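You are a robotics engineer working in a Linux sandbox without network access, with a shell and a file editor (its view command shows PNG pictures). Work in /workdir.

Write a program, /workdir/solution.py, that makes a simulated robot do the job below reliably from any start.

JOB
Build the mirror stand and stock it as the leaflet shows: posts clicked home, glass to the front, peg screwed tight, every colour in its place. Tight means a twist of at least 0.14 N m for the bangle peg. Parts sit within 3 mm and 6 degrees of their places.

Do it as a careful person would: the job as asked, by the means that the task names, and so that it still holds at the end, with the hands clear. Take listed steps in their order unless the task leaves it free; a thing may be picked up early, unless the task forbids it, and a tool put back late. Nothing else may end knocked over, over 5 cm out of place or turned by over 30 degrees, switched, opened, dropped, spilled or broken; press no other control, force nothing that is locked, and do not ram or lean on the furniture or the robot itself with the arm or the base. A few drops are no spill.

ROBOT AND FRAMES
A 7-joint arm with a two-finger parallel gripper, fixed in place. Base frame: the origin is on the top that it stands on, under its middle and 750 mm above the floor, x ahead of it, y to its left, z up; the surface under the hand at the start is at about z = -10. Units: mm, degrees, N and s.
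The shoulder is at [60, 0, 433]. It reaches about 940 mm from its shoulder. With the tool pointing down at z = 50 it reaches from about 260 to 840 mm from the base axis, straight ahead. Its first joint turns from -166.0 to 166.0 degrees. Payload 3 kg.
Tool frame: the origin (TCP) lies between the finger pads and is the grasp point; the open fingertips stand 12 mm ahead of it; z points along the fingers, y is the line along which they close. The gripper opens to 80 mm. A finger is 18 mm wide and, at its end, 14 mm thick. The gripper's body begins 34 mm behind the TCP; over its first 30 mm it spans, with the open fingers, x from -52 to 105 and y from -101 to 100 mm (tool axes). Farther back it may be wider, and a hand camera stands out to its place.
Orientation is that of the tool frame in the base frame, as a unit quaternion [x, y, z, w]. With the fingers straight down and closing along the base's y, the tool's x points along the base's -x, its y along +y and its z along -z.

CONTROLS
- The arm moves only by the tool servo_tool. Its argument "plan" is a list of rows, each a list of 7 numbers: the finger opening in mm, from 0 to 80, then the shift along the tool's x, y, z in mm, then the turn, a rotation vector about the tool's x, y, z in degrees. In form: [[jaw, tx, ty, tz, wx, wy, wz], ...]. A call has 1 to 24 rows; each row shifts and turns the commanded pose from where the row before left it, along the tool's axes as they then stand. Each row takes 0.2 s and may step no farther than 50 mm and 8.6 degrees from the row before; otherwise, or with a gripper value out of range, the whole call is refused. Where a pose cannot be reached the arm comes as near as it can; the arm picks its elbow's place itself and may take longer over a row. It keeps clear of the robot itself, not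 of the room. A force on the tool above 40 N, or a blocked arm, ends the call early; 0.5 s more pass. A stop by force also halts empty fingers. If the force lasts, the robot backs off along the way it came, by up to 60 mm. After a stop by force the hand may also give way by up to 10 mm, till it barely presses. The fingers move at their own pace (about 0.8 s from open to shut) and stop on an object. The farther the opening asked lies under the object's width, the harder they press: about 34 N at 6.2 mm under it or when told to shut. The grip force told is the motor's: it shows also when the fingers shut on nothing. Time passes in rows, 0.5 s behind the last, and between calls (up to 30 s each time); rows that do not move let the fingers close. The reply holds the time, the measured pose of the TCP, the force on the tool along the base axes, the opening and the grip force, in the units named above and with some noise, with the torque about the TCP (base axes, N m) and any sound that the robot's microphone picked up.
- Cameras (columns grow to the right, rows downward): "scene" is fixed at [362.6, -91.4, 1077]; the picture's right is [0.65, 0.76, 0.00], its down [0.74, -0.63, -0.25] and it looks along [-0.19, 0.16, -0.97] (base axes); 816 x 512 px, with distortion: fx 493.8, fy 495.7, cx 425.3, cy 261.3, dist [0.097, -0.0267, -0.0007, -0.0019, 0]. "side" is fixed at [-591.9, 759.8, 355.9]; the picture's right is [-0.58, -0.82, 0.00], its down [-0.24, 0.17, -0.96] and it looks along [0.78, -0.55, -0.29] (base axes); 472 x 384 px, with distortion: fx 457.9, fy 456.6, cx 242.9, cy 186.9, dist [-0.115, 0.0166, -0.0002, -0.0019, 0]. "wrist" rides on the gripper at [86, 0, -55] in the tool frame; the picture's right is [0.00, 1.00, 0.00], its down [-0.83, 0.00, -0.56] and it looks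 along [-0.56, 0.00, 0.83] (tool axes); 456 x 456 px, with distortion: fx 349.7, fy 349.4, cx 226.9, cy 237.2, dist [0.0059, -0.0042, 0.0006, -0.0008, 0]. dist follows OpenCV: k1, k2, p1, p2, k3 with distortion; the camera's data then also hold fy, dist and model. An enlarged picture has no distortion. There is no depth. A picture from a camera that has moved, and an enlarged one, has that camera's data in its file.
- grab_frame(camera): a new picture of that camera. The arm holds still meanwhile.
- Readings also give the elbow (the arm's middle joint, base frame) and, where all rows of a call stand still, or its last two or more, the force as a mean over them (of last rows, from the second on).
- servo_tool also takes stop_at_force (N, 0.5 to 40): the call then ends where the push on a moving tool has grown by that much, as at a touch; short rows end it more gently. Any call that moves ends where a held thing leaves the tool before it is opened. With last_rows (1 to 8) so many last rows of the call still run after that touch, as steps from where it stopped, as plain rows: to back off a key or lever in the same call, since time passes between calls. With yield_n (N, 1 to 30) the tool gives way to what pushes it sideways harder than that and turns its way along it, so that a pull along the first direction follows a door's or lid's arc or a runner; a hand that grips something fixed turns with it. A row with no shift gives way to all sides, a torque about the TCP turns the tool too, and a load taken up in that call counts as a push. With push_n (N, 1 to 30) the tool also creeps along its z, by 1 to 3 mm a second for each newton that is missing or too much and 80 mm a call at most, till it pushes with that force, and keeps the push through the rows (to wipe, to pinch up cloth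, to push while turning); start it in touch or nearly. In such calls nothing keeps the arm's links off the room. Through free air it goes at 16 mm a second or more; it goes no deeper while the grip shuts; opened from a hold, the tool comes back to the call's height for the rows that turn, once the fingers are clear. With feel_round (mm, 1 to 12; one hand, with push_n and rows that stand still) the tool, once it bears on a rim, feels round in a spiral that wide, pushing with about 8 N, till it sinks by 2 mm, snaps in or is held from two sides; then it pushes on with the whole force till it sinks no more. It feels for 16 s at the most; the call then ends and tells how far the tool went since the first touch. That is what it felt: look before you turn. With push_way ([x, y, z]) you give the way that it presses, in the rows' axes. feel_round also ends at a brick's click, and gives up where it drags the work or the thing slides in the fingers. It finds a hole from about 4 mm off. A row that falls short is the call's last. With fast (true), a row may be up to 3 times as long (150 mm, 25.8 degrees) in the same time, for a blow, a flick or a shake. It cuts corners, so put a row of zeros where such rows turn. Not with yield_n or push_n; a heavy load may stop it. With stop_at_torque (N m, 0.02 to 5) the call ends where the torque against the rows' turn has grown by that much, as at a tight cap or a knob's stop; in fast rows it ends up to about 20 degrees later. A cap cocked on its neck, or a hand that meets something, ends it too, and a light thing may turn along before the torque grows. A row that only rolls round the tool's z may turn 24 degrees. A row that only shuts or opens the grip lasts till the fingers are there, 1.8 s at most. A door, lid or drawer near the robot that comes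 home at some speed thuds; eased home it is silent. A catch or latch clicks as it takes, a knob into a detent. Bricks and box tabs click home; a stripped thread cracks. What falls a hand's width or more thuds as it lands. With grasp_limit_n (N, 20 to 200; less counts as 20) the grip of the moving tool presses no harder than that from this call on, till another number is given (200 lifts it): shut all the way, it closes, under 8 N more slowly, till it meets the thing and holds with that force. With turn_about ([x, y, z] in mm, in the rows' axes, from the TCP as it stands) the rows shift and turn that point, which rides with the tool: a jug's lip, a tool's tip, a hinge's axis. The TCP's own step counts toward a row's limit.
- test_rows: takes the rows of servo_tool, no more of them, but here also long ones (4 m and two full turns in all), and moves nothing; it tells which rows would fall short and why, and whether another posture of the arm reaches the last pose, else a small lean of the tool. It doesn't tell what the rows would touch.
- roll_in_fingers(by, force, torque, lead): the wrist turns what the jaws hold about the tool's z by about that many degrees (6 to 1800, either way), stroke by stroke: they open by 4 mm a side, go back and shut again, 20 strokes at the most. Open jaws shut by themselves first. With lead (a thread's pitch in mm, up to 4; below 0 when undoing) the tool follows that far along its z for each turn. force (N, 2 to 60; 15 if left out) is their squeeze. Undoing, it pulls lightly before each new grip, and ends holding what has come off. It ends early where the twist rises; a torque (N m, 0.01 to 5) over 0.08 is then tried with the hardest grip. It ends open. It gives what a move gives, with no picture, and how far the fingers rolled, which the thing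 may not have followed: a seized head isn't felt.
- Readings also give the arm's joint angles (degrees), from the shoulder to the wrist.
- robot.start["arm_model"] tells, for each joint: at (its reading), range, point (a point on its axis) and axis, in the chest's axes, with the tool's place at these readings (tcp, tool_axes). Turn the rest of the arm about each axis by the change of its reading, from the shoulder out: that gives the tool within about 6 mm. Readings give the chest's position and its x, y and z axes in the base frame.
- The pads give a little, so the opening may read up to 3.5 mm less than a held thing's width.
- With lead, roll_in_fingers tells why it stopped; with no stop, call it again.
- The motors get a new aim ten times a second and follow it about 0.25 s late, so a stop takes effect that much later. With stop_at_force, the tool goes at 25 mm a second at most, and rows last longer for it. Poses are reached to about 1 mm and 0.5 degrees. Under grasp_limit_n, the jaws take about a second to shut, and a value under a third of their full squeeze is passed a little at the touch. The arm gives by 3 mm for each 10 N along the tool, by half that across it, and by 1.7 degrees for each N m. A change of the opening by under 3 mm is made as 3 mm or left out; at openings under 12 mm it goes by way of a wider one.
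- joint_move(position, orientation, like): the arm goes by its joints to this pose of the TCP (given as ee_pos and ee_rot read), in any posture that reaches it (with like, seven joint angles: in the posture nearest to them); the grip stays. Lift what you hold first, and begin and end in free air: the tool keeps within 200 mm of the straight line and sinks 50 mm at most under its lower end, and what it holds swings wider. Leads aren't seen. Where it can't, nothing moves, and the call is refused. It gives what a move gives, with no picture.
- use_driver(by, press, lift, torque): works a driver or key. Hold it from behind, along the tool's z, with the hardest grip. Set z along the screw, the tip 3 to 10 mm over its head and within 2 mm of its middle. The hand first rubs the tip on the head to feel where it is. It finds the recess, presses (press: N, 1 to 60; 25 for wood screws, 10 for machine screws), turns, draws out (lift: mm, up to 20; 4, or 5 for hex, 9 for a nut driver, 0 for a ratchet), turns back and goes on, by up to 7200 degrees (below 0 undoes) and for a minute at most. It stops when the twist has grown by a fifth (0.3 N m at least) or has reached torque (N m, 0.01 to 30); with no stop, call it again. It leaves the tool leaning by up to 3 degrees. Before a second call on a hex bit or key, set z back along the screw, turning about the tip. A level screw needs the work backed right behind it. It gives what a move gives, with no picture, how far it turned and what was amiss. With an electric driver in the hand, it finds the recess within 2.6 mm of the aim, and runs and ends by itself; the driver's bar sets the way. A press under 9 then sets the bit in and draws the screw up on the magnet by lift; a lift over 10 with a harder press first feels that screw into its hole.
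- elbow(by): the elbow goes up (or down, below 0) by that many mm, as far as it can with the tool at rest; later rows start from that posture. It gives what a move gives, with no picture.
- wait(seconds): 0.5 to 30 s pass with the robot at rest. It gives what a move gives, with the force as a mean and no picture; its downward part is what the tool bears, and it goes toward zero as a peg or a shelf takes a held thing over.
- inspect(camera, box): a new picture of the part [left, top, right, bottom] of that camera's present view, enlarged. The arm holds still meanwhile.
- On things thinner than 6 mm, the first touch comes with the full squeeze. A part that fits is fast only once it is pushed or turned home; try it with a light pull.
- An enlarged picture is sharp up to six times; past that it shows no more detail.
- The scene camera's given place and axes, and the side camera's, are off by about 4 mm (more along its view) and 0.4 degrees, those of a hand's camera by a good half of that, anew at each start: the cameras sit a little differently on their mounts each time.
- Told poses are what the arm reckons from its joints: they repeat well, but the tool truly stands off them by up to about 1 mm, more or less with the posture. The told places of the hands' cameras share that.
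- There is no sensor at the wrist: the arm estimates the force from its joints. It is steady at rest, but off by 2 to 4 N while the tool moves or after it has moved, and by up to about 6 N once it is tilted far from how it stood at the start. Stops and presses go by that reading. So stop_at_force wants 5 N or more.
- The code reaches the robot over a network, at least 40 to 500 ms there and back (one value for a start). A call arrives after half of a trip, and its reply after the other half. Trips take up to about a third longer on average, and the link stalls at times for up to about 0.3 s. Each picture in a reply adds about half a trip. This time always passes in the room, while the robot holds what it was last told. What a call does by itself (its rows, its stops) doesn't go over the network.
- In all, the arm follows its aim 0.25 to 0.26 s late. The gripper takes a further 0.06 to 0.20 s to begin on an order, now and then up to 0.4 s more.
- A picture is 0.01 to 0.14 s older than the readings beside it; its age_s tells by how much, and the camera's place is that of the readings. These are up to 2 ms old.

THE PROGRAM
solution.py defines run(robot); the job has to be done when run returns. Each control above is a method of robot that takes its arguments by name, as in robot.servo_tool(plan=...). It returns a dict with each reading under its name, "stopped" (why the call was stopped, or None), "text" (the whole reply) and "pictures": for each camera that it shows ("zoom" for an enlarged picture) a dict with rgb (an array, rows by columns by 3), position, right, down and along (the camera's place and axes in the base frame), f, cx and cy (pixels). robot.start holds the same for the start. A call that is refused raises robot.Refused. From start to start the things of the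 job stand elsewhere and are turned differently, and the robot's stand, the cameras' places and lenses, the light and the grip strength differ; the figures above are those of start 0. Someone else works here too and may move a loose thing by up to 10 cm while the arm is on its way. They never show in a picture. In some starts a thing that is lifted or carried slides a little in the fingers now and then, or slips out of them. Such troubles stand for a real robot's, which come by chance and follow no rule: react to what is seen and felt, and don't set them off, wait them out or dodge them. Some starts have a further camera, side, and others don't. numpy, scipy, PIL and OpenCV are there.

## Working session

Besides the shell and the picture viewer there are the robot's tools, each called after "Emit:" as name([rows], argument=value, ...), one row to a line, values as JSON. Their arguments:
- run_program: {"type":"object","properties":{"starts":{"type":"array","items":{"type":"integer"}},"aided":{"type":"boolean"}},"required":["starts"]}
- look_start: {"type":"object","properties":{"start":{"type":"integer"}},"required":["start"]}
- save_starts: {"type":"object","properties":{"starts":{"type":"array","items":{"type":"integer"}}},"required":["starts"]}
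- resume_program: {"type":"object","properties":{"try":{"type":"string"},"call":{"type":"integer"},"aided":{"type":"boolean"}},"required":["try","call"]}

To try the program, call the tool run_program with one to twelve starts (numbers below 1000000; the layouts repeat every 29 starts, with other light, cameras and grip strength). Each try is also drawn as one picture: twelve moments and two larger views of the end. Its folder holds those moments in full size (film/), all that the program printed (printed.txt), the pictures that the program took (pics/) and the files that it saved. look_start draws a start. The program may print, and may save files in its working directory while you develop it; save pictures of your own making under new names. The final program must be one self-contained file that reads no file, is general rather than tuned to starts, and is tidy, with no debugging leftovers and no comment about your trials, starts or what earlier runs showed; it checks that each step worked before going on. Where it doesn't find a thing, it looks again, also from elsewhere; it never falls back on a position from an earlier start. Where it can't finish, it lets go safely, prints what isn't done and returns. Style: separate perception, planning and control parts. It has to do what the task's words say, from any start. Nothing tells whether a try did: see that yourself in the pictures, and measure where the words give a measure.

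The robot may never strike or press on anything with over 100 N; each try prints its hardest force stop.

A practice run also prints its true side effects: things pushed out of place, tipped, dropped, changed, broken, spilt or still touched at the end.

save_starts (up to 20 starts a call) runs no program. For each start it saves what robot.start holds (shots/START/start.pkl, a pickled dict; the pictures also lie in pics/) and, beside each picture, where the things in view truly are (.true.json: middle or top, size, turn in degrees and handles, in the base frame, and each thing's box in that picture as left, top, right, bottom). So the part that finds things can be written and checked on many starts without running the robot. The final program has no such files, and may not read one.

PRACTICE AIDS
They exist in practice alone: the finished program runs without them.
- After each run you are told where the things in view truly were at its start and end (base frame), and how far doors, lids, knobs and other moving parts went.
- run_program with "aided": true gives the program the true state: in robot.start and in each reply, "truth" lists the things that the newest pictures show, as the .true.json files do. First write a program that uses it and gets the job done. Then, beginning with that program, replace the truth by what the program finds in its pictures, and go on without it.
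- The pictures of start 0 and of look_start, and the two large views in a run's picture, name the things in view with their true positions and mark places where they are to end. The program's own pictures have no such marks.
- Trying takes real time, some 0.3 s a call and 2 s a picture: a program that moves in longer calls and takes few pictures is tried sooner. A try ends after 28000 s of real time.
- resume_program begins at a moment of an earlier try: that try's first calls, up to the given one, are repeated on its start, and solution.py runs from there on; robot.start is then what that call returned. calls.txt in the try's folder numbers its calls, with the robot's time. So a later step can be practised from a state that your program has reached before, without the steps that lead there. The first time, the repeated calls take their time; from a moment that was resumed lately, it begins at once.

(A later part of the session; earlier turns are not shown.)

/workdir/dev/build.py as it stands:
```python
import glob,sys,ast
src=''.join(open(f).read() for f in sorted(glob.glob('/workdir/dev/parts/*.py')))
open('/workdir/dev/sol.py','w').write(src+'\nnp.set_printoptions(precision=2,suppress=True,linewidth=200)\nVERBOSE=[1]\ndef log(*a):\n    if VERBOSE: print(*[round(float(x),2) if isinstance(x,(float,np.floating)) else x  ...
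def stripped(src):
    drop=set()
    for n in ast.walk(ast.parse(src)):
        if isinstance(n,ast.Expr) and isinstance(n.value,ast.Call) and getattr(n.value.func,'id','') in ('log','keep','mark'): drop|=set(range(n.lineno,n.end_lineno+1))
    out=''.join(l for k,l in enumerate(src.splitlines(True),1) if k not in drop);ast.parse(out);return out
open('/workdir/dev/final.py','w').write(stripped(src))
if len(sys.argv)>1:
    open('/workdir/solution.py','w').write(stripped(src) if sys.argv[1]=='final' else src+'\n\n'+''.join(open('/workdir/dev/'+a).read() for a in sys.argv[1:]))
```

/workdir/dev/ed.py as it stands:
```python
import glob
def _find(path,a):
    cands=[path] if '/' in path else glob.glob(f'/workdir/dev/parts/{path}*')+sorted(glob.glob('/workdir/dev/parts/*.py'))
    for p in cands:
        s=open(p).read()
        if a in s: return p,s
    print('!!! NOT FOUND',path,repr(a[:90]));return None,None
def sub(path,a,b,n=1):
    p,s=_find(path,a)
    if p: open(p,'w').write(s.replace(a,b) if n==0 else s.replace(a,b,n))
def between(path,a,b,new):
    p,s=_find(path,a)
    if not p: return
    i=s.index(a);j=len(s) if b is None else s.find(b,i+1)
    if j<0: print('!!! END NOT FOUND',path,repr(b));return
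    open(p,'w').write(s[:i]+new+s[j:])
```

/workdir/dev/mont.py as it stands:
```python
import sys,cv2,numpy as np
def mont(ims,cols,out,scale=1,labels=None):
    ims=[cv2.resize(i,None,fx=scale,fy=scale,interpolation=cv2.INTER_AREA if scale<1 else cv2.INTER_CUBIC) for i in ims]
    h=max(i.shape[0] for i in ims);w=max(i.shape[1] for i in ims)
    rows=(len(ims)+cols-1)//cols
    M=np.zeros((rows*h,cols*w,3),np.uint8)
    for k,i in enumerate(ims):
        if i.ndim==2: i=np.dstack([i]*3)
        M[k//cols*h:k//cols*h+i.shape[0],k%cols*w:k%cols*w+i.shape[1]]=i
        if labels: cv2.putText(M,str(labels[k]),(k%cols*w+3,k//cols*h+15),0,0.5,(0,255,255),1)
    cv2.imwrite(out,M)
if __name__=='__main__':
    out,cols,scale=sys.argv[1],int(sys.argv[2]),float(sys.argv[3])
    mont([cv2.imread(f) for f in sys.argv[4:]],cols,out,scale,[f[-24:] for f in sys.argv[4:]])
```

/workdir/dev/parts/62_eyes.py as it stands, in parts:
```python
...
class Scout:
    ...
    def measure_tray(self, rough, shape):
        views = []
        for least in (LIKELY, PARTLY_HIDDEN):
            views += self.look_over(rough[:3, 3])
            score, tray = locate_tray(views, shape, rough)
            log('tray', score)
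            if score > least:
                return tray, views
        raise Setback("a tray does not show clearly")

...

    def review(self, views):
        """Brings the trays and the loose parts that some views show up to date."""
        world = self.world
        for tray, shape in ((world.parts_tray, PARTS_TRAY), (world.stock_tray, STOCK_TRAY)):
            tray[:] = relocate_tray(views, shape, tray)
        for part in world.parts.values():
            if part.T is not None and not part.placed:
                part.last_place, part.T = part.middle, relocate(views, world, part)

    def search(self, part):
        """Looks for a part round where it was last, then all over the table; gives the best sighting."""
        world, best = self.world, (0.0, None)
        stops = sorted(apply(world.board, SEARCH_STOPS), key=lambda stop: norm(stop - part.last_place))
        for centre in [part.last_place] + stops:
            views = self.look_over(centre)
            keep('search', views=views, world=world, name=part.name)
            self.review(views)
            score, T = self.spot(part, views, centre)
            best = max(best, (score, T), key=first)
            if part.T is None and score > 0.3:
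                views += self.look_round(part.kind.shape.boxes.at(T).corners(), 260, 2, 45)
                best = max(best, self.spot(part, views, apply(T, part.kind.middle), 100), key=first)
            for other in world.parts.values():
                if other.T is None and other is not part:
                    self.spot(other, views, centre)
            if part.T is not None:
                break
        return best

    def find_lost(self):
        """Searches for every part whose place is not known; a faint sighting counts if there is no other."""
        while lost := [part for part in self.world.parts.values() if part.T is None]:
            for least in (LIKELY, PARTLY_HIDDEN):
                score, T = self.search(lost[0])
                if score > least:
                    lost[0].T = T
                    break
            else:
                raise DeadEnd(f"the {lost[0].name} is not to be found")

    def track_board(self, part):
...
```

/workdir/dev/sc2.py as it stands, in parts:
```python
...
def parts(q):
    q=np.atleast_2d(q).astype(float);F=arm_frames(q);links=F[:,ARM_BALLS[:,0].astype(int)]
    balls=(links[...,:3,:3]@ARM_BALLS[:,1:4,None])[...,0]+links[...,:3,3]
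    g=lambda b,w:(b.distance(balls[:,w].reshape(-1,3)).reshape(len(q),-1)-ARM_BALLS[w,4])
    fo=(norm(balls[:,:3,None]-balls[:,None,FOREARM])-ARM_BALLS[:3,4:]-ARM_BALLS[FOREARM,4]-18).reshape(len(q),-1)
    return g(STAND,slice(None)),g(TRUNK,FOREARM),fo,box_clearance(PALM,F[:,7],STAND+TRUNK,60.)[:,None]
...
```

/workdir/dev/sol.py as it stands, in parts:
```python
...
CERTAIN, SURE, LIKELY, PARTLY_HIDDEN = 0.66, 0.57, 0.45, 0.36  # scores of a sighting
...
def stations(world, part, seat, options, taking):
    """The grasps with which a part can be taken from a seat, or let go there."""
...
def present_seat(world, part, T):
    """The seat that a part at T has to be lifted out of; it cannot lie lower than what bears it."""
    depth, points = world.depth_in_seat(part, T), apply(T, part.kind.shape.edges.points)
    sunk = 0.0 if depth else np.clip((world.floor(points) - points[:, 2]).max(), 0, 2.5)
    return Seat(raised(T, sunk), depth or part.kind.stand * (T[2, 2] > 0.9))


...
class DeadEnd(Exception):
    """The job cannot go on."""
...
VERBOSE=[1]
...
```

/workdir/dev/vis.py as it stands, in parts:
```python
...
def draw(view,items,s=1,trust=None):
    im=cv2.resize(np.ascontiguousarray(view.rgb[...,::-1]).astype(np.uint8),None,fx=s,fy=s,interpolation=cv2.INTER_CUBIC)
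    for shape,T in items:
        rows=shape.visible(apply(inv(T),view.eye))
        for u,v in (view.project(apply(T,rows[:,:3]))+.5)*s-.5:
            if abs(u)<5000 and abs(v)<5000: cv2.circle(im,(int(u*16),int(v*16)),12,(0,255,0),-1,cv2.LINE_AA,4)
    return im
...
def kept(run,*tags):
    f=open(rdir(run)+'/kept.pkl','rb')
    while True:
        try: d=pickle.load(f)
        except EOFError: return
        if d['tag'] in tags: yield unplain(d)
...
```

```bash
cd /workdir/dev && python3 - <<'EOF'
from ed import *
sub('62','''    def review(self, views):
        """Brings the trays and the loose parts that some views show up to date."""''','''    def review(self, views, fresh=()):
        """Brings the trays and the loose parts that some views show up to date, but for the freshly found."""''')
sub('62','''            if part.T is not None and not part.placed:
                part.last_place''','''            if part.T is not None and not part.placed and part not in fresh:
                part.last_place''')
sub('62','def search(self, part):','def search(self, part, fresh):')
sub('62','''            self.review(views)
            score, T''','''            self.review(views, fresh)
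            score, T''')
sub('62','''        while lost := [part for part in self.world.parts.values() if part.T is None]:
            for least in (LIKELY, PARTLY_HIDDEN):
                score, T = self.search(lost[0])
                if score > least:
                    lost[0].T = T
                    break
            else:
                raise DeadEnd(f"the {lost[0].name} is not to be found")
''','''        fresh = []
        while part := next((part for part in self.world.parts.values() if part.T is None), None):
            for least in (LIKELY, FAINT):
                score, T = self.search(part, fresh)
                if score > least:
                    break
            else:
                raise DeadEnd(f"the {part.name} is not to be found")
            part.T = T
            fresh.append(part)
''')
EOF
sed -i 's/PARTLY_HIDDEN/FAINT/g' parts/*.py; python3 build.py dev.py; grep -n FAINT parts/*.py
```

```text
parts/34_finder.py:3:CERTAIN, SURE, LIKELY, FAINT = 0.66, 0.57, 0.45, 0.36  # scores of a sighting
parts/34_finder.py:178:    return found if len(views) > 1 and score > FAINT and apart(found, T)[0] > 2 else T
parts/62_eyes.py:106:        for least in (LIKELY, FAINT):
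parts/62_eyes.py:182:            for least in (LIKELY, FAINT):
```

Emit:
run_program(starts=[279,286,287,288,289,290,291,292,293,294,295,296], aided=true)

```text
start 279: the program ran to its end; ended at 1315 s after 867 calls; force stops 0; side effects: none; picture: runs/071_start279/film.png
truly, at the start (base frame, mm): mirror middle [844.0, -319.0, 59.0], turned -172.0 degrees; top rail middle [817.0, -136.0, 11.0], turned -172.0 degrees; bangle middle [138.0, -351.0, 5.0], turned -177.0 degrees; lipstick rack middle [293.0, -6.0, 5.0], turned -11.0 degrees; brush holder middle [114.0, -197.0, 19.0], turned -177.0 degrees; red lipstick middle [117.0, -294.0, 33.0], turned 10.0 degrees; pink lipstick middle [262.0, -217.0, 33.0], turned -128.0 degrees; orange lipstick middle [154.0, -285.0, 33.0], turned -177.0 degrees; purple lipstick middle [208.0, -246.0, 33.0], turned 73.0 degrees; teal nail polish middle [292.0, -260.0, 30.0], turned -157.0 degrees; yellow nail polish middle [214.0, -292.0, 30.0], turned -177.0 degrees; black powder brush middle [249.0, -439.0, 2.0], turned 69.0 degrees; white blusher brush middle [223.0, -356.0, 58.0], turned -177.0 degrees; grooved post middle [889.0, -211.0, 71.0], turned -172.0 degrees; grooved post middle [829.0, -220.0, 71.0], turned -172.0 degrees; bangle peg middle [760.0, -230.0, 23.0], turned 8.0 degrees
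truly, at the end (base frame, mm): mirror middle [516.0, -325.0, 75.0], turned -177.0 degrees; top rail middle [515.0, -324.0, 144.0], turned -177.0 degrees; bangle middle [386.0, -251.0, 21.0], turned 111.0 degrees; lipstick rack middle [543.0, -233.0, 15.0], turned 3.0 degrees; brush holder middle [645.0, -241.0, 23.0], turned -177.0 degrees; red lipstick middle [592.0, -231.0, 41.0], turned -87.0 degrees; pink lipstick middle [559.0, -232.0, 41.0], turned -177.0 degrees; orange lipstick middle [526.0, -234.0, 41.0], turned -176.0 degrees; purple lipstick middle [493.0, -236.0, 41.0], turned 93.0 degrees; teal nail polish middle [448.0, -226.0, 34.0], turned 150.0 degrees; yellow nail polish middle [450.0, -273.0, 34.0], turned -130.0 degrees; black powder brush middle [646.0, -261.0, 66.0], turned -18.0 degrees; white blusher brush middle [644.0, -222.0, 66.0], turned 138.0 degrees; grooved post middle [603.0, -320.0, 75.0], turned -177.0 degrees; grooved post middle [427.0, -329.0, 75.0], turned -177.0 degrees; bangle peg middle [386.0, -251.0, 39.0], turned -164.0 degrees
                                                                                                                                                                                                                                                                                                                                                                                                                                                                                                                                                                                                                                                                                                                                                                                                                                                                                                                                                                                                                                                                                                                                                                                                                                                                                                                                                         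                                                                                                                                                                                                                                                                                                                                                                                                                                                                                                                                                                                                                                                                                                                                                                                                                                                                                                                                                                                                                                                                                                                                                                                                                          
open: [] 1510 s

start 286: the program ran to its end; ended at 1402 s after 687 calls; force stops 0; side effects: none; picture: runs/071_start286/film.png
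truly, at the start (base frame, mm): mirror middle [9.0, 492.0, 68.0], turned -46.0 degrees; top rail middle [-124.0, 365.0, 20.0], turned -46.0 degrees; bangle middle [547.0, 41.0, 14.0], turned -39.0 degrees; lipstick rack middle [297.0, -188.0, 14.0], turned 152.0 degrees; brush holder middle [461.0, -89.0, 29.0], turned -39.0 degrees; red lipstick middle [424.0, -7.0, 42.0], turned -39.0 degrees; pink lipstick middle [359.0, 68.0, 42.0], turned -55.0 degrees; orange lipstick middle [514.0, -38.0, 42.0], turned -169.0 degrees; purple lipstick middle [390.0, 21.0, 42.0], turned -39.0 degrees; teal nail polish middle [416.0, 120.0, 39.0], turned -141.0 degrees; yellow nail polish middle [456.0, 33.0, 39.0], turned 94.0 degrees; black powder brush middle [463.0, 207.0, 11.0], turned -83.0 degrees; white blusher brush middle [488.0, 102.0, 68.0], turned -39.0 degrees; grooved post middle [-104.0, 467.0, 80.0], turned -46.0 degrees; grooved post middle [-63.0, 423.0, 80.0], turned -46.0 degrees; bangle peg middle [6.0, 382.0, 26.0], turned 90.0 degrees
truly, at the end (base frame, mm): mirror middle [270.0, 290.0, 84.0], turned -47.0 degrees; top rail middle [270.0, 289.0, 153.0], turned 133.0 degrees; bangle middle [297.0, 144.0, 30.0], turned -116.0 degrees; lipstick rack middle [183.0, 251.0, 24.0], turned -47.0 degrees; brush holder middle [122.0, 336.0, 33.0], turned 133.0 degrees; red lipstick middle [149.0, 287.0, 50.0], turned 43.0 degrees; pink lipstick middle [171.0, 263.0, 50.0], turned -47.0 degrees; orange lipstick middle [194.0, 239.0, 50.0], turned -137.0 degrees; purple lipstick middle [217.0, 214.0, 50.0], turned 43.0 degrees; teal nail polish middle [238.0, 174.0, 43.0], turned 142.0 degrees; yellow nail polish middle [273.0, 207.0, 43.0], turned 32.0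 degrees; black powder brush middle [137.0, 351.0, 76.0], turned 61.0 degrees; white blusher brush middle [107.0, 323.0, 76.0], turned 118.0 degrees; grooved post middle [330.0, 225.0, 84.0], turned -47.0 degrees; grooved post middle [211.0, 354.0, 84.0], turned -47.0 degrees; bangle peg middle [297.0, 143.0, 48.0], turned 107.0 degrees
                                                                                                                                                                                                                                                                                                                                                                                                                                                                                                                                                                                                                                                                                                                                                                                                                                                                                                                                                                                                                                                                                                                                                                                                                                                                                                                                                                                                                                                                                                                                                                                                                                                                                                                                                                                                                                                                                                                                                                                                                                                                                                                                             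                                                                                                                                                                                                                                                                                                                                                                                                                                      
open: [] 1386 s

start 287: the program ran to its end; ended at 1269 s after 758 calls; force stops 0; side effects: none; picture: runs/071_start287/film.png
truly, at the start (base frame, mm): mirror middle [355.0, 356.0, 61.0], turned -79.0 degrees; top rail middle [174.0, 320.0, 13.0], turned -79.0 degrees; bangle middle [429.0, -377.0, 7.0], turned -85.0 degrees; lipstick rack middle [244.0, -298.0, 13.0], turned -85.0 degrees; brush holder middle [73.0, -212.0, 16.0], turned 152.0 degrees; red lipstick middle [316.0, -336.0, 35.0], turned 174.0 degrees; pink lipstick middle [450.0, -244.0, 35.0], turned -161.0 degrees; orange lipstick middle [211.0, -449.0, 29.0], turned -68.0 degrees; purple lipstick middle [284.0, -232.0, 35.0], turned 115.0 degrees; teal nail polish middle [400.0, -228.0, 32.0], turned 177.0 degrees; yellow nail polish middle [367.0, -302.0, 32.0], turned -85.0 degrees; black powder brush middle [331.0, -383.0, 11.0], turned 52.0 degrees; white blusher brush middle [432.0, -292.0, 61.0], turned -85.0 degrees; grooved post middle [245.0, 395.0, 74.0], turned -79.0 degrees; grooved post middle [257.0, 337.0, 74.0], turned -79.0 degrees; bangle peg middle [264.0, 282.0, 19.0], turned 66.0 degrees
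truly, at the end (base frame, mm): mirror middle [423.0, 3.0, 77.0], turned -86.0 degrees; top rail middle [424.0, 3.0, 147.0], turned 94.0 degrees; bangle middle [353.0, -128.0, 23.0], turned -81.0 degrees; lipstick rack middle [331.0, 28.0, 17.0], turned -86.0 degrees; brush holder middle [337.0, 132.0, 26.0], turned 94.0 degrees; red lipstick middle [327.0, 77.0, 43.0], turned -86.0 degrees; pink lipstick middle [329.0, 44.0, 43.0], turned -176.0 degrees; orange lipstick middle [332.0, 11.0, 43.0], turned 4.0 degrees; purple lipstick middle [334.0, -22.0, 43.0], turned 94.0 degrees; teal nail polish middle [326.0, -67.0, 36.0], turned 151.0 degrees; yellow nail polish middle [373.0, -64.0, 36.0], turned -126.0 degrees; black powder brush middle [356.0, 133.0, 69.0], turned 61.0 degrees; white blusher brush middle [317.0, 130.0, 69.0], turned -73.0 degrees; grooved post middle [430.0, -85.0, 78.0], turned -85.0 degrees; grooved post middle [417.0, 90.0, 78.0], turned -85.0 degrees; bangle peg middle [353.0, -128.0, 42.0], turned 53.0 degrees
                                                                                                                                                                                                                                                                                                                                                                                                                                                                                                                                                                                                                                                                                                                                                                                                                                                                                                                                                                                                                                                                                                                                                                                                                                                                                                                                                                                           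                                                                                                                                                                                                                                                                                                                                                                                                                                                                                                                                                                                                                                                                                                                                                                                                                                                                                                                                                                                                                                                                                                                                                                                        
open: [] 1398 s

start 288: the program ran to its end; ended at 1172 s after 693 calls; force stops 0; side effects: none; picture: runs/071_start288/film.png
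truly, at the start (base frame, mm): mirror middle [8.0, 470.0, 61.0], turned -28.0 degrees; top rail middle [-78.0, 306.0, 13.0], turned -28.0 degrees; bangle middle [578.0, 6.0, 7.0], turned -41.0 degrees; lipstick rack middle [390.0, -66.0, 13.0], turned -41.0 degrees; brush holder middle [283.0, -109.0, 15.0], turned -137.0 degrees; red lipstick middle [453.0, -39.0, 35.0], turned -41.0 degrees; pink lipstick middle [453.0, 108.0, 35.0], turned -29.0 degrees; orange lipstick middle [566.0, -60.0, 35.0], turned 40.0 degrees; purple lipstick middle [419.0, -9.0, 35.0], turned -41.0 degrees; teal nail polish middle [436.0, 68.0, 32.0], turned 79.0 degrees; yellow nail polish middle [481.0, 17.0, 32.0], turned -41.0 degrees; black powder brush middle [505.0, 141.0, 9.0], turned 30.0 degrees; white blusher brush middle [520.0, 69.0, 60.0], turned -41.0 degrees; grooved post middle [-91.0, 409.0, 73.0], turned -28.0 degrees; grooved post middle [-38.0, 381.0, 73.0], turned -28.0 degrees; bangle peg middle [24.0, 349.0, 25.0], turned 152.0 degrees
truly, at the end (base frame, mm): mirror middle [309.0, 275.0, 77.0], turned -41.0 degrees; top rail middle [310.0, 275.0, 146.0], turned 139.0 degrees; bangle middle [352.0, 132.0, 23.0], turned 68.0 degrees; lipstick rack middle [226.0, 228.0, 17.0], turned -41.0 degrees; brush holder middle [157.0, 305.0, 25.0], turned -41.0 degrees; red lipstick middle [189.0, 261.0, 43.0], turned 49.0 degrees; pink lipstick middle [214.0, 239.0, 43.0], turned 49.0 degrees; orange lipstick middle [239.0, 218.0, 43.0], turned -41.0 degrees; purple lipstick middle [264.0, 196.0, 43.0], turned -43.0 degrees; teal nail polish middle [289.0, 157.0, 36.0], turned 128.0 degrees; yellow nail polish middle [320.0, 192.0, 36.0], turned -97.0 degrees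; black powder brush middle [171.0, 320.0, 68.0], turned 134.0 degrees; white blusher brush middle [144.0, 290.0, 68.0], turned 154.0 degrees; grooved post middle [243.0, 333.0, 77.0], turned -41.0 degrees; grooved post middle [376.0, 217.0, 77.0], turned -41.0 degrees; bangle peg middle [351.0, 133.0, 41.0], turned 38.0 degrees
                                                                                                                                                                                                                                                                                                                                                                                                                                                                                                                                                                                                                                                                                                                                                                                                                                                                                                                                                                                                                                                                                                                                                                                                                                                                                                                                                                                                                                                                                                                                                                                                                                                                                                                                                                                                                                                                                                                                                                                                                                                                                                                                                     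                                                                                                                                                                                                                                                                                                                                                                                                                              
open: [] 2259 s

start 289: the program ran to its end; ended at 1293 s after 675 calls; force stops 0; side effects: none; picture: runs/071_start289/film.png
truly, at the start (base frame, mm): mirror middle [64.0, 497.0, 62.0], turned -44.0 degrees; top rail middle [-64.0, 363.0, 14.0], turned -44.0 degrees; bangle middle [570.0, 26.0, 8.0], turned 172.0 degrees; lipstick rack middle [374.0, -36.0, 14.0], turned -47.0 degrees; brush holder middle [238.0, -95.0, 16.0], turned -175.0 degrees; red lipstick middle [450.0, -17.0, 36.0], turned 60.0 degrees; pink lipstick middle [425.0, 7.0, 36.0], turned -128.0 degrees; orange lipstick middle [471.0, -78.0, 36.0], turned 13.0 degrees; purple lipstick middle [538.0, -58.0, 36.0], turned 29.0 degrees; teal nail polish middle [450.0, 84.0, 33.0], turned 164.0 degrees; yellow nail polish middle [473.0, 36.0, 33.0], turned -47.0 degrees; black powder brush middle [514.0, 121.0, 11.0], turned -140.0 degrees; white blusher brush middle [517.0, 84.0, 61.0], turned -47.0 degrees; grooved post middle [-48.0, 466.0, 74.0], turned -44.0 degrees; grooved post middle [-5.0, 424.0, 74.0], turned -44.0 degrees; bangle peg middle [46.0, 376.0, 26.0], turned 136.0 degrees
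truly, at the end (base frame, mm): mirror middle [317.0, 293.0, 78.0], turned -45.0 degrees; top rail middle [317.0, 291.0, 147.0], turned 135.0 degrees; bangle middle [350.0, 146.0, 24.0], turned 97.0 degrees; lipstick rack middle [231.0, 250.0, 18.0], turned 135.0 degrees; brush holder middle [167.0, 332.0, 26.0], turned 135.0 degrees; red lipstick middle [196.0, 285.0, 44.0], turned 135.0 degrees; pink lipstick middle [219.0, 261.0, 44.0], turned -135.0 degrees; orange lipstick middle [243.0, 238.0, 44.0], turned -45.0 degrees; purple lipstick middle [266.0, 215.0, 44.0], turned 47.0 degrees; teal nail polish middle [289.0, 175.0, 37.0], turned -165.0 degrees; yellow nail polish middle [323.0, 209.0, 37.0], turned -95.0 degrees; black powder brush middle [181.0, 347.0, 69.0], turned 28.0 degrees; white blusher brush middle [153.0, 318.0, 69.0], turned 75.0 degrees; grooved post middle [380.0, 230.0, 78.0], turned -45.0 degrees; grooved post middle [255.0, 354.0, 78.0], turned -44.0 degrees; bangle peg middle [350.0, 147.0, 42.0], turned 115.0 degrees
                                                                                                                                                                                                                                                                                                                                                                                                                                                                                                                                                                                                                                                                                                                                                                                                                                                                                                                                                                                                                                                                                                                                                                                                                                                                                                                                                                                 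                                                                                                                                                                                                                                                                                                                                                                                                                                                                                                                                                                                                                                                                                                                                                                                                                                                                                                                                                                                                                                                                                                                                                                                                  
open: [] 1318 s

start 290: the program ran to its end; ended at 1363 s after 695 calls; force stops 0; side effects: none; picture: runs/071_start290/film.png
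truly, at the start (base frame, mm): mirror middle [65.0, 486.0, 65.0], turned -62.0 degrees; top rail middle [-98.0, 400.0, 17.0], turned -62.0 degrees; bangle middle [523.0, -54.0, 11.0], turned -51.0 degrees; lipstick rack middle [325.0, -93.0, 17.0], turned -51.0 degrees; brush holder middle [227.0, -199.0, 19.0], turned 37.0 degrees; red lipstick middle [441.0, -16.0, 39.0], turned -85.0 degrees; pink lipstick middle [436.0, 123.0, 33.0], turned 117.0 degrees; orange lipstick middle [354.0, 3.0, 39.0], turned 160.0 degrees; purple lipstick middle [384.0, -64.0, 39.0], turned -104.0 degrees; teal nail polish middle [392.0, 19.0, 36.0], turned -51.0 degrees; yellow nail polish middle [431.0, -129.0, 36.0], turned 7.0 degrees; black powder brush middle [442.0, 60.0, 64.0], turned -51.0 degrees; white blusher brush middle [477.0, 18.0, 64.0], turned -51.0 degrees; grooved post middle [-52.0, 492.0, 77.0], turned -62.0 degrees; grooved post middle [-23.0, 440.0, 77.0], turned -62.0 degrees; bangle peg middle [9.0, 378.0, 29.0], turned 118.0 degrees
truly, at the end (base frame, mm): mirror middle [296.0, 253.0, 81.0], turned -51.0 degrees; top rail middle [295.0, 253.0, 150.0], turned 129.0 degrees; bangle middle [311.0, 106.0, 27.0], turned -87.0 degrees; lipstick rack middle [205.0, 223.0, 21.0], turned -51.0 degrees; brush holder middle [151.0, 312.0, 29.0], turned 129.0 degrees; red lipstick middle [174.0, 262.0, 47.0], turned 39.0 degrees; pink lipstick middle [195.0, 236.0, 47.0], turned -51.0 degrees; orange lipstick middle [216.0, 211.0, 47.0], turned -141.0 degrees; purple lipstick middle [236.0, 185.0, 47.0], turned 130.0 degrees; teal nail polish middle [254.0, 141.0, 40.0], turned -11.0 degrees; yellow nail polish middle [291.0, 171.0, 40.0], turned -60.0 degrees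; black powder brush middle [167.0, 324.0, 72.0], turned -171.0 degrees; white blusher brush middle [136.0, 299.0, 72.0], turned 174.0 degrees; grooved post middle [241.0, 323.0, 81.0], turned -51.0 degrees; grooved post middle [350.0, 185.0, 81.0], turned -51.0 degrees; bangle peg middle [311.0, 106.0, 45.0], turned 87.0 degrees
                                                                                                                                                                                                                                                                                                                                                                                                                                                                                                                                                                                                                                                                                                                                                                                                                                                                                                                                                                                                                                                                                                                                                                                                                                                                                                                                                                                                                                                                                                                                                                                                                                                                                                                                                                                                                                                                                                                                                                                                                                                                                                                                                    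                                                                                                                                                                                                                                                                                                                                                                                                                               
open: [] 1491 s

start 291: the program ran to its end; ended at 1294 s after 688 calls; force stops 0; side effects: none; picture: runs/071_start291/film.png
truly, at the start (base frame, mm): mirror middle [41.0, 478.0, 67.0], turned -59.0 degrees; top rail middle [-117.0, 382.0, 19.0], turned -59.0 degrees; bangle middle [573.0, -45.0, 13.0], turned -115.0 degrees; lipstick rack middle [362.0, -98.0, 19.0], turned -48.0 degrees; brush holder middle [347.0, -201.0, 22.0], turned -54.0 degrees; red lipstick middle [446.0, -74.0, 41.0], turned 57.0 degrees; pink lipstick middle [368.0, -12.0, 41.0], turned -48.0 degrees; orange lipstick middle [462.0, -141.0, 41.0], turned 15.0 degrees; purple lipstick middle [435.0, 36.0, 41.0], turned 133.0 degrees; teal nail polish middle [419.0, -9.0, 38.0], turned -51.0 degrees; yellow nail polish middle [462.0, -27.0, 38.0], turned -48.0 degrees; black powder brush middle [515.0, -122.0, 18.0], turned -120.0 degrees; white blusher brush middle [507.0, 20.0, 67.0], turned -48.0 degrees; grooved post middle [-76.0, 478.0, 79.0], turned -59.0 degrees; grooved post middle [-45.0, 426.0, 79.0], turned -59.0 degrees; bangle peg middle [-8.0, 367.0, 31.0], turned 121.0 degrees
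truly, at the end (base frame, mm): mirror middle [292.0, 266.0, 83.0], turned -47.0 degrees; top rail middle [293.0, 265.0, 152.0], turned 133.0 degrees; bangle middle [319.0, 120.0, 29.0], turned 2.0 degrees; lipstick rack middle [204.0, 227.0, 23.0], turned -47.0 degrees; brush holder middle [144.0, 312.0, 32.0], turned 133.0 degrees; red lipstick middle [171.0, 264.0, 49.0], turned 43.0 degrees; pink lipstick middle [193.0, 239.0, 49.0], turned -47.0 degrees; orange lipstick middle [216.0, 215.0, 49.0], turned 43.0 degrees; purple lipstick middle [238.0, 191.0, 49.0], turned 45.0 degrees; teal nail polish middle [259.0, 150.0, 42.0], turned -127.0 degrees; yellow nail polish middle [294.0, 183.0, 42.0], turned -50.0 degrees; black powder brush middle [158.0, 325.0, 75.0], turned 89.0 degrees; white blusher brush middle [129.0, 298.0, 75.0], turned -48.0 degrees; grooved post middle [232.0, 330.0, 83.0], turned -47.0 degrees; grooved post middle [352.0, 201.0, 83.0], turned -47.0 degrees; bangle peg middle [319.0, 119.0, 47.0], turned -165.0 degrees
                                                                                                                                                                                                                                                                                                                                                                                                                                                                                                                                                                                                                                                                                                                                                                                                                                                                                                                                                                                                                                                                                                                                                                                                                                                                                                                                                                                   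                                                                                                                                                                                                                                                                                                                                                                                                                                                                                                                                                                                                                                                                                                                                                                                                                                                                                                                                                                                                                                                                                                                                                                                                
open: [] 1347 s

start 292: the program ran to its end; ended at 1351 s after 843 calls; force stops 0; side effects: none; picture: runs/071_start292/film.png
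truly, at the start (base frame, mm): mirror middle [367.0, 296.0, 62.0], turned -100.0 degrees; top rail middle [184.0, 327.0, 14.0], turned -100.0 degrees; bangle middle [370.0, -423.0, 8.0], turned -91.0 degrees; lipstick rack middle [195.0, -325.0, 14.0], turned -91.0 degrees; brush holder middle [215.0, -435.0, 22.0], turned -91.0 degrees; red lipstick middle [256.0, -356.0, 36.0], turned -91.0 degrees; pink lipstick middle [258.0, -266.0, 36.0], turned -91.0 degrees; orange lipstick middle [293.0, -435.0, 36.0], turned 150.0 degrees; purple lipstick middle [244.0, -310.0, 36.0], turned -169.0 degrees; teal nail polish middle [327.0, -273.0, 33.0], turned -41.0 degrees; yellow nail polish middle [316.0, -342.0, 33.0], turned -91.0 degrees; black powder brush middle [408.0, -245.0, 11.0], turned 75.0 degrees; white blusher brush middle [382.0, -338.0, 61.0], turned -91.0 degrees; grooved post middle [278.0, 372.0, 74.0], turned -100.0 degrees; grooved post middle [268.0, 313.0, 74.0], turned -100.0 degrees; bangle peg middle [250.0, 259.0, 20.0], turned -66.0 degrees
truly, at the end (base frame, mm): mirror middle [391.0, -23.0, 78.0], turned -91.0 degrees; top rail middle [391.0, -24.0, 147.0], turned 89.0 degrees; bangle middle [310.0, -147.0, 24.0], turned -77.0 degrees; lipstick rack middle [302.0, 10.0, 18.0], turned 89.0 degrees; brush holder middle [317.0, 113.0, 26.0], turned 89.0 degrees; red lipstick middle [303.0, 60.0, 44.0], turned 0.0 degrees; pink lipstick middle [302.0, 27.0, 44.0], turned 177.0 degrees; orange lipstick middle [302.0, -6.0, 44.0], turned 91.0 degrees; purple lipstick middle [302.0, -39.0, 44.0], turned 179.0 degrees; teal nail polish middle [288.0, -84.0, 37.0], turned 100.0 degrees; yellow nail polish middle [336.0, -84.0, 37.0], turned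 -138.0 degrees; black powder brush middle [337.0, 113.0, 69.0], turned -155.0 degrees; white blusher brush middle [297.0, 113.0, 69.0], turned 44.0 degrees; grooved post middle [393.0, 65.0, 78.0], turned -91.0 degrees; grooved post middle [390.0, -111.0, 78.0], turned -91.0 degrees; bangle peg middle [310.0, -147.0, 42.0], turned 19.0 degrees
                                                                                                                                                                                                                                                                                                                                                                                                                                                                                                                                                                                                                                                                                                                                                                                                                                                                                                                                                                                                                                                                                                                                                                                                                                                                                                                                                                                                                                                                                                                                                                                                                                                                                                                                                                                                                                                                                                                                                                                                                                                                                                                                     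                                                                                                                                                                                                                                                                                                                                                                                                                                              
open: [] 1561 s

start 293: the program ran to its end; ended at 1365 s after 726 calls; force stops 0; side effects: none; picture: runs/071_start293/film.png
truly, at the start (base frame, mm): mirror middle [49.0, 493.0, 60.0], turned -42.0 degrees; top rail middle [-74.0, 355.0, 12.0], turned -42.0 degrees; bangle middle [549.0, 6.0, 6.0], turned -144.0 degrees; lipstick rack middle [364.0, -59.0, 12.0], turned 135.0 degrees; brush holder middle [289.0, -138.0, 15.0], turned 67.0 degrees; red lipstick middle [450.0, -47.0, 34.0], turned 58.0 degrees; pink lipstick middle [368.0, 13.0, 34.0], turned -46.0 degrees; orange lipstick middle [498.0, -49.0, 34.0], turned -46.0 degrees; purple lipstick middle [441.0, 4.0, 34.0], turned 94.0 degrees; teal nail polish middle [422.0, 44.0, 31.0], turned -46.0 degrees; yellow nail polish middle [521.0, -85.0, 31.0], turned 46.0 degrees; black powder brush middle [468.0, 89.0, 60.0], turned -46.0 degrees; white blusher brush middle [507.0, 50.0, 60.0], turned -46.0 degrees; grooved post middle [-62.0, 458.0, 73.0], turned -42.0 degrees; grooved post middle [-17.0, 418.0, 73.0], turned -42.0 degrees; bangle peg middle [35.0, 372.0, 24.0], turned 138.0 degrees
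truly, at the end (base frame, mm): mirror middle [315.0, 274.0, 76.0], turned -46.0 degrees; top rail middle [314.0, 274.0, 146.0], turned 133.0 degrees; bangle middle [343.0, 128.0, 22.0], turned 154.0 degrees; lipstick rack middle [227.0, 235.0, 16.0], turned 134.0 degrees; brush holder middle [166.0, 319.0, 25.0], turned 134.0 degrees; red lipstick middle [193.0, 271.0, 42.0], turned 44.0 degrees; pink lipstick middle [216.0, 246.0, 42.0], turned -46.0 degrees; orange lipstick middle [239.0, 223.0, 42.0], turned -136.0 degrees; purple lipstick middle [261.0, 199.0, 42.0], turned 44.0 degrees; teal nail polish middle [282.0, 159.0, 35.0], turned 28.0 degrees; yellow nail polish middle [317.0, 192.0, 35.0], turned -50.0 degrees; black powder brush middle [180.0, 332.0, 68.0], turned 164.0 degrees; white blusher brush middle [151.0, 305.0, 68.0], turned -46.0 degrees; grooved post middle [375.0, 210.0, 77.0], turned -47.0 degrees; grooved post middle [254.0, 338.0, 77.0], turned -46.0 degrees; bangle peg middle [343.0, 128.0, 41.0], turned 113.0 degrees
                                                                                                                                                                                                                                                                                                                                                                                                                                                                                                                                                                                                                                                                                                                                                                                                                                                                                                                                                                                                                                                                                                                                                                                                                                                                                                                                                                                 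                                                                                                                                                                                                                                                                                                                                                                                                                                                                                                                                                                                                                                                                                                                                                                                                                                                                                                                                                                                                                                                                                                                                                                                                  
open: [] 1447 s

start 294: the program ran to its end; ended at 1412 s after 773 calls; force stops 1, the hardest at 40 N; side effects: none; picture: runs/071_start294/film.png
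truly, at the start (base frame, mm): mirror middle [24.0, 460.0, 61.0], turned -42.0 degrees; top rail middle [-101.0, 323.0, 13.0], turned -42.0 degrees; bangle middle [571.0, -2.0, 7.0], turned -39.0 degrees; lipstick rack middle [281.0, -133.0, 7.0], turned -26.0 degrees; brush holder middle [469.0, -128.0, 22.0], turned -105.0 degrees; red lipstick middle [511.0, -87.0, 35.0], turned 93.0 degrees; pink lipstick middle [378.0, 6.0, 35.0], turned -39.0 degrees; orange lipstick middle [514.0, -40.0, 35.0], turned -39.0 degrees; purple lipstick middle [410.0, -33.0, 35.0], turned 26.0 degrees; teal nail polish middle [427.0, 44.0, 32.0], turned -39.0 degrees; yellow nail polish middle [474.0, 6.0, 32.0], turned -39.0 degrees; black powder brush middle [471.0, 159.0, 5.0], turned -119.0 degrees; white blusher brush middle [511.0, 59.0, 61.0], turned -39.0 degrees; grooved post middle [-88.0, 427.0, 73.0], turned -42.0 degrees; grooved post middle [-44.0, 386.0, 73.0], turned -42.0 degrees; bangle peg middle [8.0, 339.0, 25.0], turned 138.0 degrees
truly, at the end (base frame, mm): mirror middle [281.0, 244.0, 77.0], turned -40.0 degrees; top rail middle [281.0, 244.0, 146.0], turned 140.0 degrees; bangle middle [326.0, 103.0, 23.0], turned -109.0 degrees; lipstick rack middle [200.0, 195.0, 17.0], turned -40.0 degrees; brush holder middle [128.0, 271.0, 26.0], turned 140.0 degrees; red lipstick middle [161.0, 226.0, 43.0], turned -130.0 degrees; pink lipstick middle [187.0, 205.0, 43.0], turned -130.0 degrees; orange lipstick middle [212.0, 184.0, 43.0], turned -40.0 degrees; purple lipstick middle [238.0, 163.0, 43.0], turned 50.0 degrees; teal nail polish middle [263.0, 126.0, 36.0], turned -111.0 degrees; yellow nail polish middle [294.0, 163.0, 36.0], turned -95.0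 degrees; black powder brush middle [141.0, 287.0, 69.0], turned 14.0 degrees; white blusher brush middle [115.0, 256.0, 69.0], turned 81.0 degrees; grooved post middle [349.0, 188.0, 77.0], turned -40.0 degrees; grooved post middle [214.0, 300.0, 77.0], turned -40.0 degrees; bangle peg middle [327.0, 103.0, 41.0], turned -171.0 degrees
                                                                                                                                                                                                                                                                                                                                                                                                                                                                                                                                                                                                                                                                                                                                                                                                                                                                                                                                                                                                                                                                                                                                                                                                                                                                                                                                                                                                                                                                                                                                                                                                                                                                                                                                                                                                                                                                                                                                                                                                                                                                                                                                             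                                                                                                                                                                                                                                                                                                                                                                                                                                      
open: [] 1668 s

start 295: the program ran to its end; ended at 1244 s after 813 calls; force stops 0; side effects: none; picture: runs/071_start295/film.png
truly, at the start (base frame, mm): mirror middle [558.0, 94.0, 58.0], turned -126.0 degrees; top rail middle [408.0, 202.0, 10.0], turned -126.0 degrees; bangle middle [60.0, -491.0, 4.0], turned -139.0 degrees; lipstick rack middle [18.0, -294.0, 10.0], turned -139.0 degrees; brush holder middle [-45.0, -395.0, 19.0], turned -125.0 degrees; red lipstick middle [40.0, -437.0, 32.0], turned 25.0 degrees; pink lipstick middle [28.0, -374.0, 32.0], turned -74.0 degrees; orange lipstick middle [7.0, -450.0, 32.0], turned 131.0 degrees; purple lipstick middle [69.0, -332.0, 32.0], turned -139.0 degrees; teal nail polish middle [131.0, -358.0, 29.0], turned -139.0 degrees; yellow nail polish middle [85.0, -397.0, 29.0], turned -139.0 degrees; black powder brush middle [182.0, -428.0, 10.0], turned 134.0 degrees; white blusher brush middle [131.0, -443.0, 58.0], turned -139.0 degrees; grooved post middle [512.0, 201.0, 70.0], turned -126.0 degrees; grooved post middle [477.0, 152.0, 70.0], turned -126.0 degrees; bangle peg middle [447.0, 91.0, 16.0], turned -8.0 degrees
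truly, at the end (base frame, mm): mirror middle [356.0, -201.0, 74.0], turned -132.0 degrees; top rail middle [356.0, -202.0, 143.0], turned -132.0 degrees; bangle middle [215.0, -240.0, 20.0], turned 58.0 degrees; lipstick rack middle [311.0, -117.0, 14.0], turned -132.0 degrees; brush holder middle [390.0, -50.0, 23.0], turned 48.0 degrees; red lipstick middle [345.0, -80.0, 40.0], turned 138.0 degrees; pink lipstick middle [323.0, -105.0, 40.0], turned -42.0 degrees; orange lipstick middle [300.0, -130.0, 40.0], turned 48.0 degrees; purple lipstick middle [278.0, -154.0, 40.0], turned -132.0 degrees; teal nail polish middle [238.0, -178.0, 33.0], turned -107.0 degrees; yellow nail polish middle [273.0, -210.0, 33.0], turned 174.0 degrees; black powder brush middle [405.0, -64.0, 66.0], turned -83.0 degrees; white blusher brush middle [375.0, -37.0, 66.0], turned 33.0 degrees; grooved post middle [415.0, -136.0, 75.0], turned -132.0 degrees; grooved post middle [297.0, -266.0, 75.0], turned -132.0 degrees; bangle peg middle [213.0, -240.0, 38.0], turned -31.0 degrees
                                                                                                                                                                                                                                                                                                                                                                                                                                                                                                                                                                                                                                                                                                                                                                                                                                                                                                                                                                                                                                                                                                                                                                                                                                                                                                                                                                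                                                                                                                                                                                                                                                                                                                                                                                                                                                                                                                                                                                                                                                                                                                                                                                                                                                                                                                                                                                                                                                                                                                                                                                                                   
open: [] 1406 s

start 296: the program ran to its end; ended at 2250 s after 1303 calls; force stops 0; side effects: none; picture: runs/071_start296/film.png
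truly, at the start (base frame, mm): mirror middle [364.0, 380.0, 65.0], turned -91.0 degrees; top rail middle [95.0, 250.0, 3.0], turned -13.0 degrees; bangle middle [384.0, -314.0, 11.0], turned -92.0 degrees; lipstick rack middle [211.0, -211.0, 17.0], turned -92.0 degrees; brush holder middle [229.0, -322.0, 26.0], turned -92.0 degrees; red lipstick middle [272.0, -244.0, 39.0], turned -92.0 degrees; pink lipstick middle [276.0, -154.0, 39.0], turned -92.0 degrees; orange lipstick middle [298.0, -321.0, 39.0], turned -145.0 degrees; purple lipstick middle [274.0, -199.0, 39.0], turned -92.0 degrees; teal nail polish middle [335.0, -172.0, 36.0], turned -92.0 degrees; yellow nail polish middle [313.0, -224.0, 36.0], turned 83.0 degrees; black powder brush middle [539.0, -293.0, 9.0], turned -47.0 degrees; white blusher brush middle [398.0, -229.0, 65.0], turned -92.0 degrees; grooved post middle [265.0, 441.0, 77.0], turned -91.0 degrees; grooved post middle [264.0, 381.0, 77.0], turned -91.0 degrees; bangle peg middle [263.0, 311.0, 29.0], turned 89.0 degrees
truly, at the end (base frame, mm): mirror middle [397.0, 77.0, 81.0], turned -87.0 degrees; top rail middle [397.0, 76.0, 150.0], turned -87.0 degrees; bangle middle [324.0, -53.0, 27.0], turned 105.0 degrees; lipstick rack middle [306.0, 104.0, 21.0], turned -87.0 degrees; brush holder middle [314.0, 207.0, 30.0], turned -87.0 degrees; red lipstick middle [303.0, 154.0, 47.0], turned 3.0 degrees; pink lipstick middle [305.0, 121.0, 47.0], turned -87.0 degrees; orange lipstick middle [306.0, 88.0, 47.0], turned 93.0 degrees; purple lipstick middle [308.0, 55.0, 47.0], turned -87.0 degrees; teal nail polish middle [298.0, 10.0, 40.0], turned -31.0 degrees; yellow nail polish middle [346.0, 12.0, 40.0], turned 60.0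 degrees; black powder brush middle [334.0, 208.0, 73.0], turned 174.0 degrees; white blusher brush middle [294.0, 206.0, 73.0], turned 29.0 degrees; grooved post middle [394.0, 164.0, 81.0], turned 92.0 degrees; grooved post middle [402.0, -12.0, 81.0], turned 93.0 degrees; bangle peg middle [323.0, -52.0, 45.0], turned -159.0 degrees
                                                                                                                                                                                                                                                                                                                                                                                                                                                                                                                                                                                                                                                                                                                                                                                                                                                                                                                                                                                                                                                                                                                                                                                                                                                                                                                                                                                                                                                                                                                                                                                                                                                                                                                                                                                                                                                                                                                                                                                                                                                                                                                                              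                                                                                                                                                                                                                                                                                                                                                                                                                                     
open: [] 2293 s
```

```bash
cd /workdir/dev && for s in 279 286 287 288 289 290 291 292 293 294 295 296; do echo $s $(grep -h "Setback\|slipped" ../runs/071_start$s/printed.txt | tr '\n' '|' | sed 's/Setback: //g'); done; grep "==\|spot" ../runs/071_start296/printed.txt | sed -n 17,200p | cut -c1-70 | awk '{k=$2" "$3" "$4; if(k!=p)print; p=k}' | head -60; grep "MARK\|==" ../runs/071_start288/printed.txt | cut -c1-40 | tail -14
```

```text
279 the second post has shifted|the black powder brush does not go into its place|
286
287 the bangle peg has shifted|the arm was stopped on its way|The black powder brush has slipped out of the hand.|
288 there is no way to move the black powder brush|there is no way to move the black powder brush|
289
290
291
292 the bangle peg has shifted|the arm was stopped on its way|the black powder brush is not where it was|
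293 the arm was stopped on its way|The second post has slipped out of the hand.|the orange lipstick has shifted|
294 the red lipstick has shifted|the orange lipstick has shifted|
295 the arm was stopped on its way|The first post has slipped out of the hand.|the bangle peg has shifted|the yellow nail polish has shifted|
296 the arm was stopped on its way|The second post has slipped out of the hand.|the arm was stopped on its way|the top rail has shifted|the arm was stopped on its way|The bangle peg has slipped out of the hand.|the bangle peg is not where it was|the bangle peg is not where it was|the bangle peg has shifted|the bangle peg has shifted|the arm was stopped on its way|The bangle peg has slipped out of the hand.|The orange lipstick has slipped out of the hand.|the hand is empty|
[95] == first post 0.08 0.06 lean 0.0 [  0.   0. 125.] h 0.0 [ 61.73  
[123] == second post 0.07 0.06 lean 0.0 [  0.   0. 125.] h 0.0 [ 64.92
[162] spot second post 0.77 [385.95  86.14  29.86  -0.11  -0.99  -0.  
[162] == second post 4.93 4.5 lean 90.0 [-6.5   0.   94.33] h 0.0 [  6
[290] == mirror 0.09 0.06 lean 0.0 [ 15.  -0. 105.] h 0.0 [ 50.33  28.
[318] == slide [268.75 380.82   3.46] [21.  0.  0.]
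[341] == slide [ 94.23 250.27  -3.76] [43.89 -9.94  0.  ]
[368] == top rail 3.08 3.32 lean 7.0 [-70.37   0.    13.48] h 0.0 [  4
[400] == bangle peg 0.07 2.15 lean 0.0 [ 0.  0. 33.] h 0.0 [ 54.39  37
[443] spot bangle peg 0.48 [324.78 210.06  38.59   1.     0.05   0.  ]
[459] == bangle peg 0.57 0.56 lean 90.0 [-3.  0. 24.] h 0.0 [  38.16  
[476] spot bangle peg 0.46 [329.43 208.3   38.14   1.     0.05   0.  ]
[552] == bangle peg 0.57 0.56 lean 90.0 [-3.  0. 24.] h 0.0 [ 37.9   3
[569] spot bangle peg 0.28 [324.56 211.37  38.27   1.     0.06   0.  ]
[716] == bangle peg 1.62 1.61 lean 90.0 [-1.5  2.6 26. ] h 0.0 [ 67.27
[799] spot bangle peg 0.81 [279.66 333.92  23.26  -0.83  -0.56   0.  ]
[799] == bangle peg 2.57 1.18 lean 40.0 [-1.93  0.   32.3 ] h 1.0 [  8
[912] == lipstick rack 2.11 0.78 lean 0.0 [ 0.  0. 25.] h 0.0 [-100.84
[962] == brush holder 0.42 3.77 lean 0.0 [ 0.  0. 39.] h 6.0 [-62.    
[1003] == red lipstick 0.23 0.31 lean 7.0 [-0.   -0.37 52.98] h 0.0 [-
[1031] == pink lipstick 1.26 3.49 lean 14.0 [ 0.73  0.   70.91] h 17.0
[1056] == orange lipstick 0.78 3.78 lean 0.0 [ 0.  0. 71.] h 17.0 [-53
[1084] spot orange lipstick 0.75 [ 297.47 -321.65   39.34   -0.     -0
[1084] == orange lipstick 0.77 3.78 lean 0.0 [ 0.  0. 71.] h 17.0 [ -5
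[1111] == purple lipstick 1.11 3.9 lean 14.0 [ 0.73  0.   70.91] h 17.
[1141] == yellow nail polish 0.92 3.01 lean 45.0 [-0.55 -2.05 54.12] h
[1167] == teal nail polish 0.07 0.81 lean 0.0 [ 0.  0. 55.] h 0.0 [-32
[1206] == bangle 0.31 1.96 lean 0.0 [ 0.  0. 18.] h 10.0 [-43.72  42.7
[1233] == black powder brush 0.68 1.21 lean 90.0 [-3.  0. 80.] h 0.0 [
[1263] == white blusher brush 0.08 1.1 lean 0.0 [  0.   0. 114.] h 0.0
[466] == yellow nail polish 1.06 2.08 le
[494] MARK 851 s
[494] == teal nail polish 0.07 0.71 lean
[520] MARK 888 s
[520] == bangle 0.27 1.3 lean 0.0 [ 0.  
[547] MARK 924 s
[547] == white blusher brush 0.08 1.82 l
[587] MARK 981 s
[607] MARK 1706 s
[628] MARK 2167 s
[628] == black powder brush 3.05 1.02 le
[655] MARK 2206 s
[655] == black powder brush 0.7 2.25 lea
[693] MARK 2259 s
```

```bash
cd /workdir/dev && grep "spot black\|check black" ../runs/071_start288/printed.txt | cut -c1-120; python3 build.py; cat > t288.py <<'EOF'
from vis import *
VERBOSE.clear()
np.set_printoptions(precision=1,suppress=True)
ms=list(kept('71.288','mark'))
for m in ms[-5:-2]:
    W=m['world'];p=W.parts['black powder brush']
    seat=present_seat(W,p,p.T);t=stations(W,p,seat,p.kind.grasps,True)
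    print(p.middle,p.T[:3,2]*10,seat.T[2,3]-p.T[2,3],len(t),[(round(s.cost,1),round(s.grasp.lean),s.grasp.T[2,3].round()) for s in sorted(t,key=lambda s:s.cost)[:6]], W.leaflet[:3,3],W.stock_tray[:3,3])
k=list(kept('71.288','search'))[-1]
cv2.imwrite('o.png',np.hstack([cv2.resize(draw(v,[(p.kind.shape,p.T)]),(500,500)) for v in k['views'][:3]]))
EOF
python3 t288.py | sed 's/np.float64//g'
```

```text
[49] spot black powder brush 0.72 [505.63 141.65   7.44   0.35  -0.93   0.13]
[607] spot black powder brush 0.75 [505.5  141.87   7.98   0.36  -0.92   0.12]
[628] spot black powder brush 0.8 [505.38 142.25   7.67   0.36  -0.93   0.11]
[633] check black powder brush 0.71 0.87 [0.03 0.79 0.07] [-0.03 -0.01 -0.32]
[655] check black powder brush 0.68 0.79 [-1.67  0.3  -0.39] [ 0.11 -0.04 -3.22]
[659] check black powder brush 0.76 0.81 [-0.45 -0.02 -0.2 ] [ 0.12 -0.02  0.26]
[682] check black powder brush 0.79 0.82 [ 0.18  0.07 -1.59] [-0.28 -0.16 -0.09]
[505.6 141.7   7.4] [ 3.5 -9.3  1.3] 0.7117731603314237 0 [] [297.8 349.3  -7.3] [476.6 -12.8  -1.3]
[505.5 141.9   8. ] [ 3.6 -9.2  1.2] 0.21415922747201122 0 [] [297.8 349.3  -7.3] [476.6 -12.8  -1.3]
[505.4 142.3   7.7] [ 3.6 -9.3  1.1] 1.4903577388965878 1 [((3.1), 90, (35.0))] [297.8 349.3  -7.3] [476.6 -12.8  -1.3]
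```

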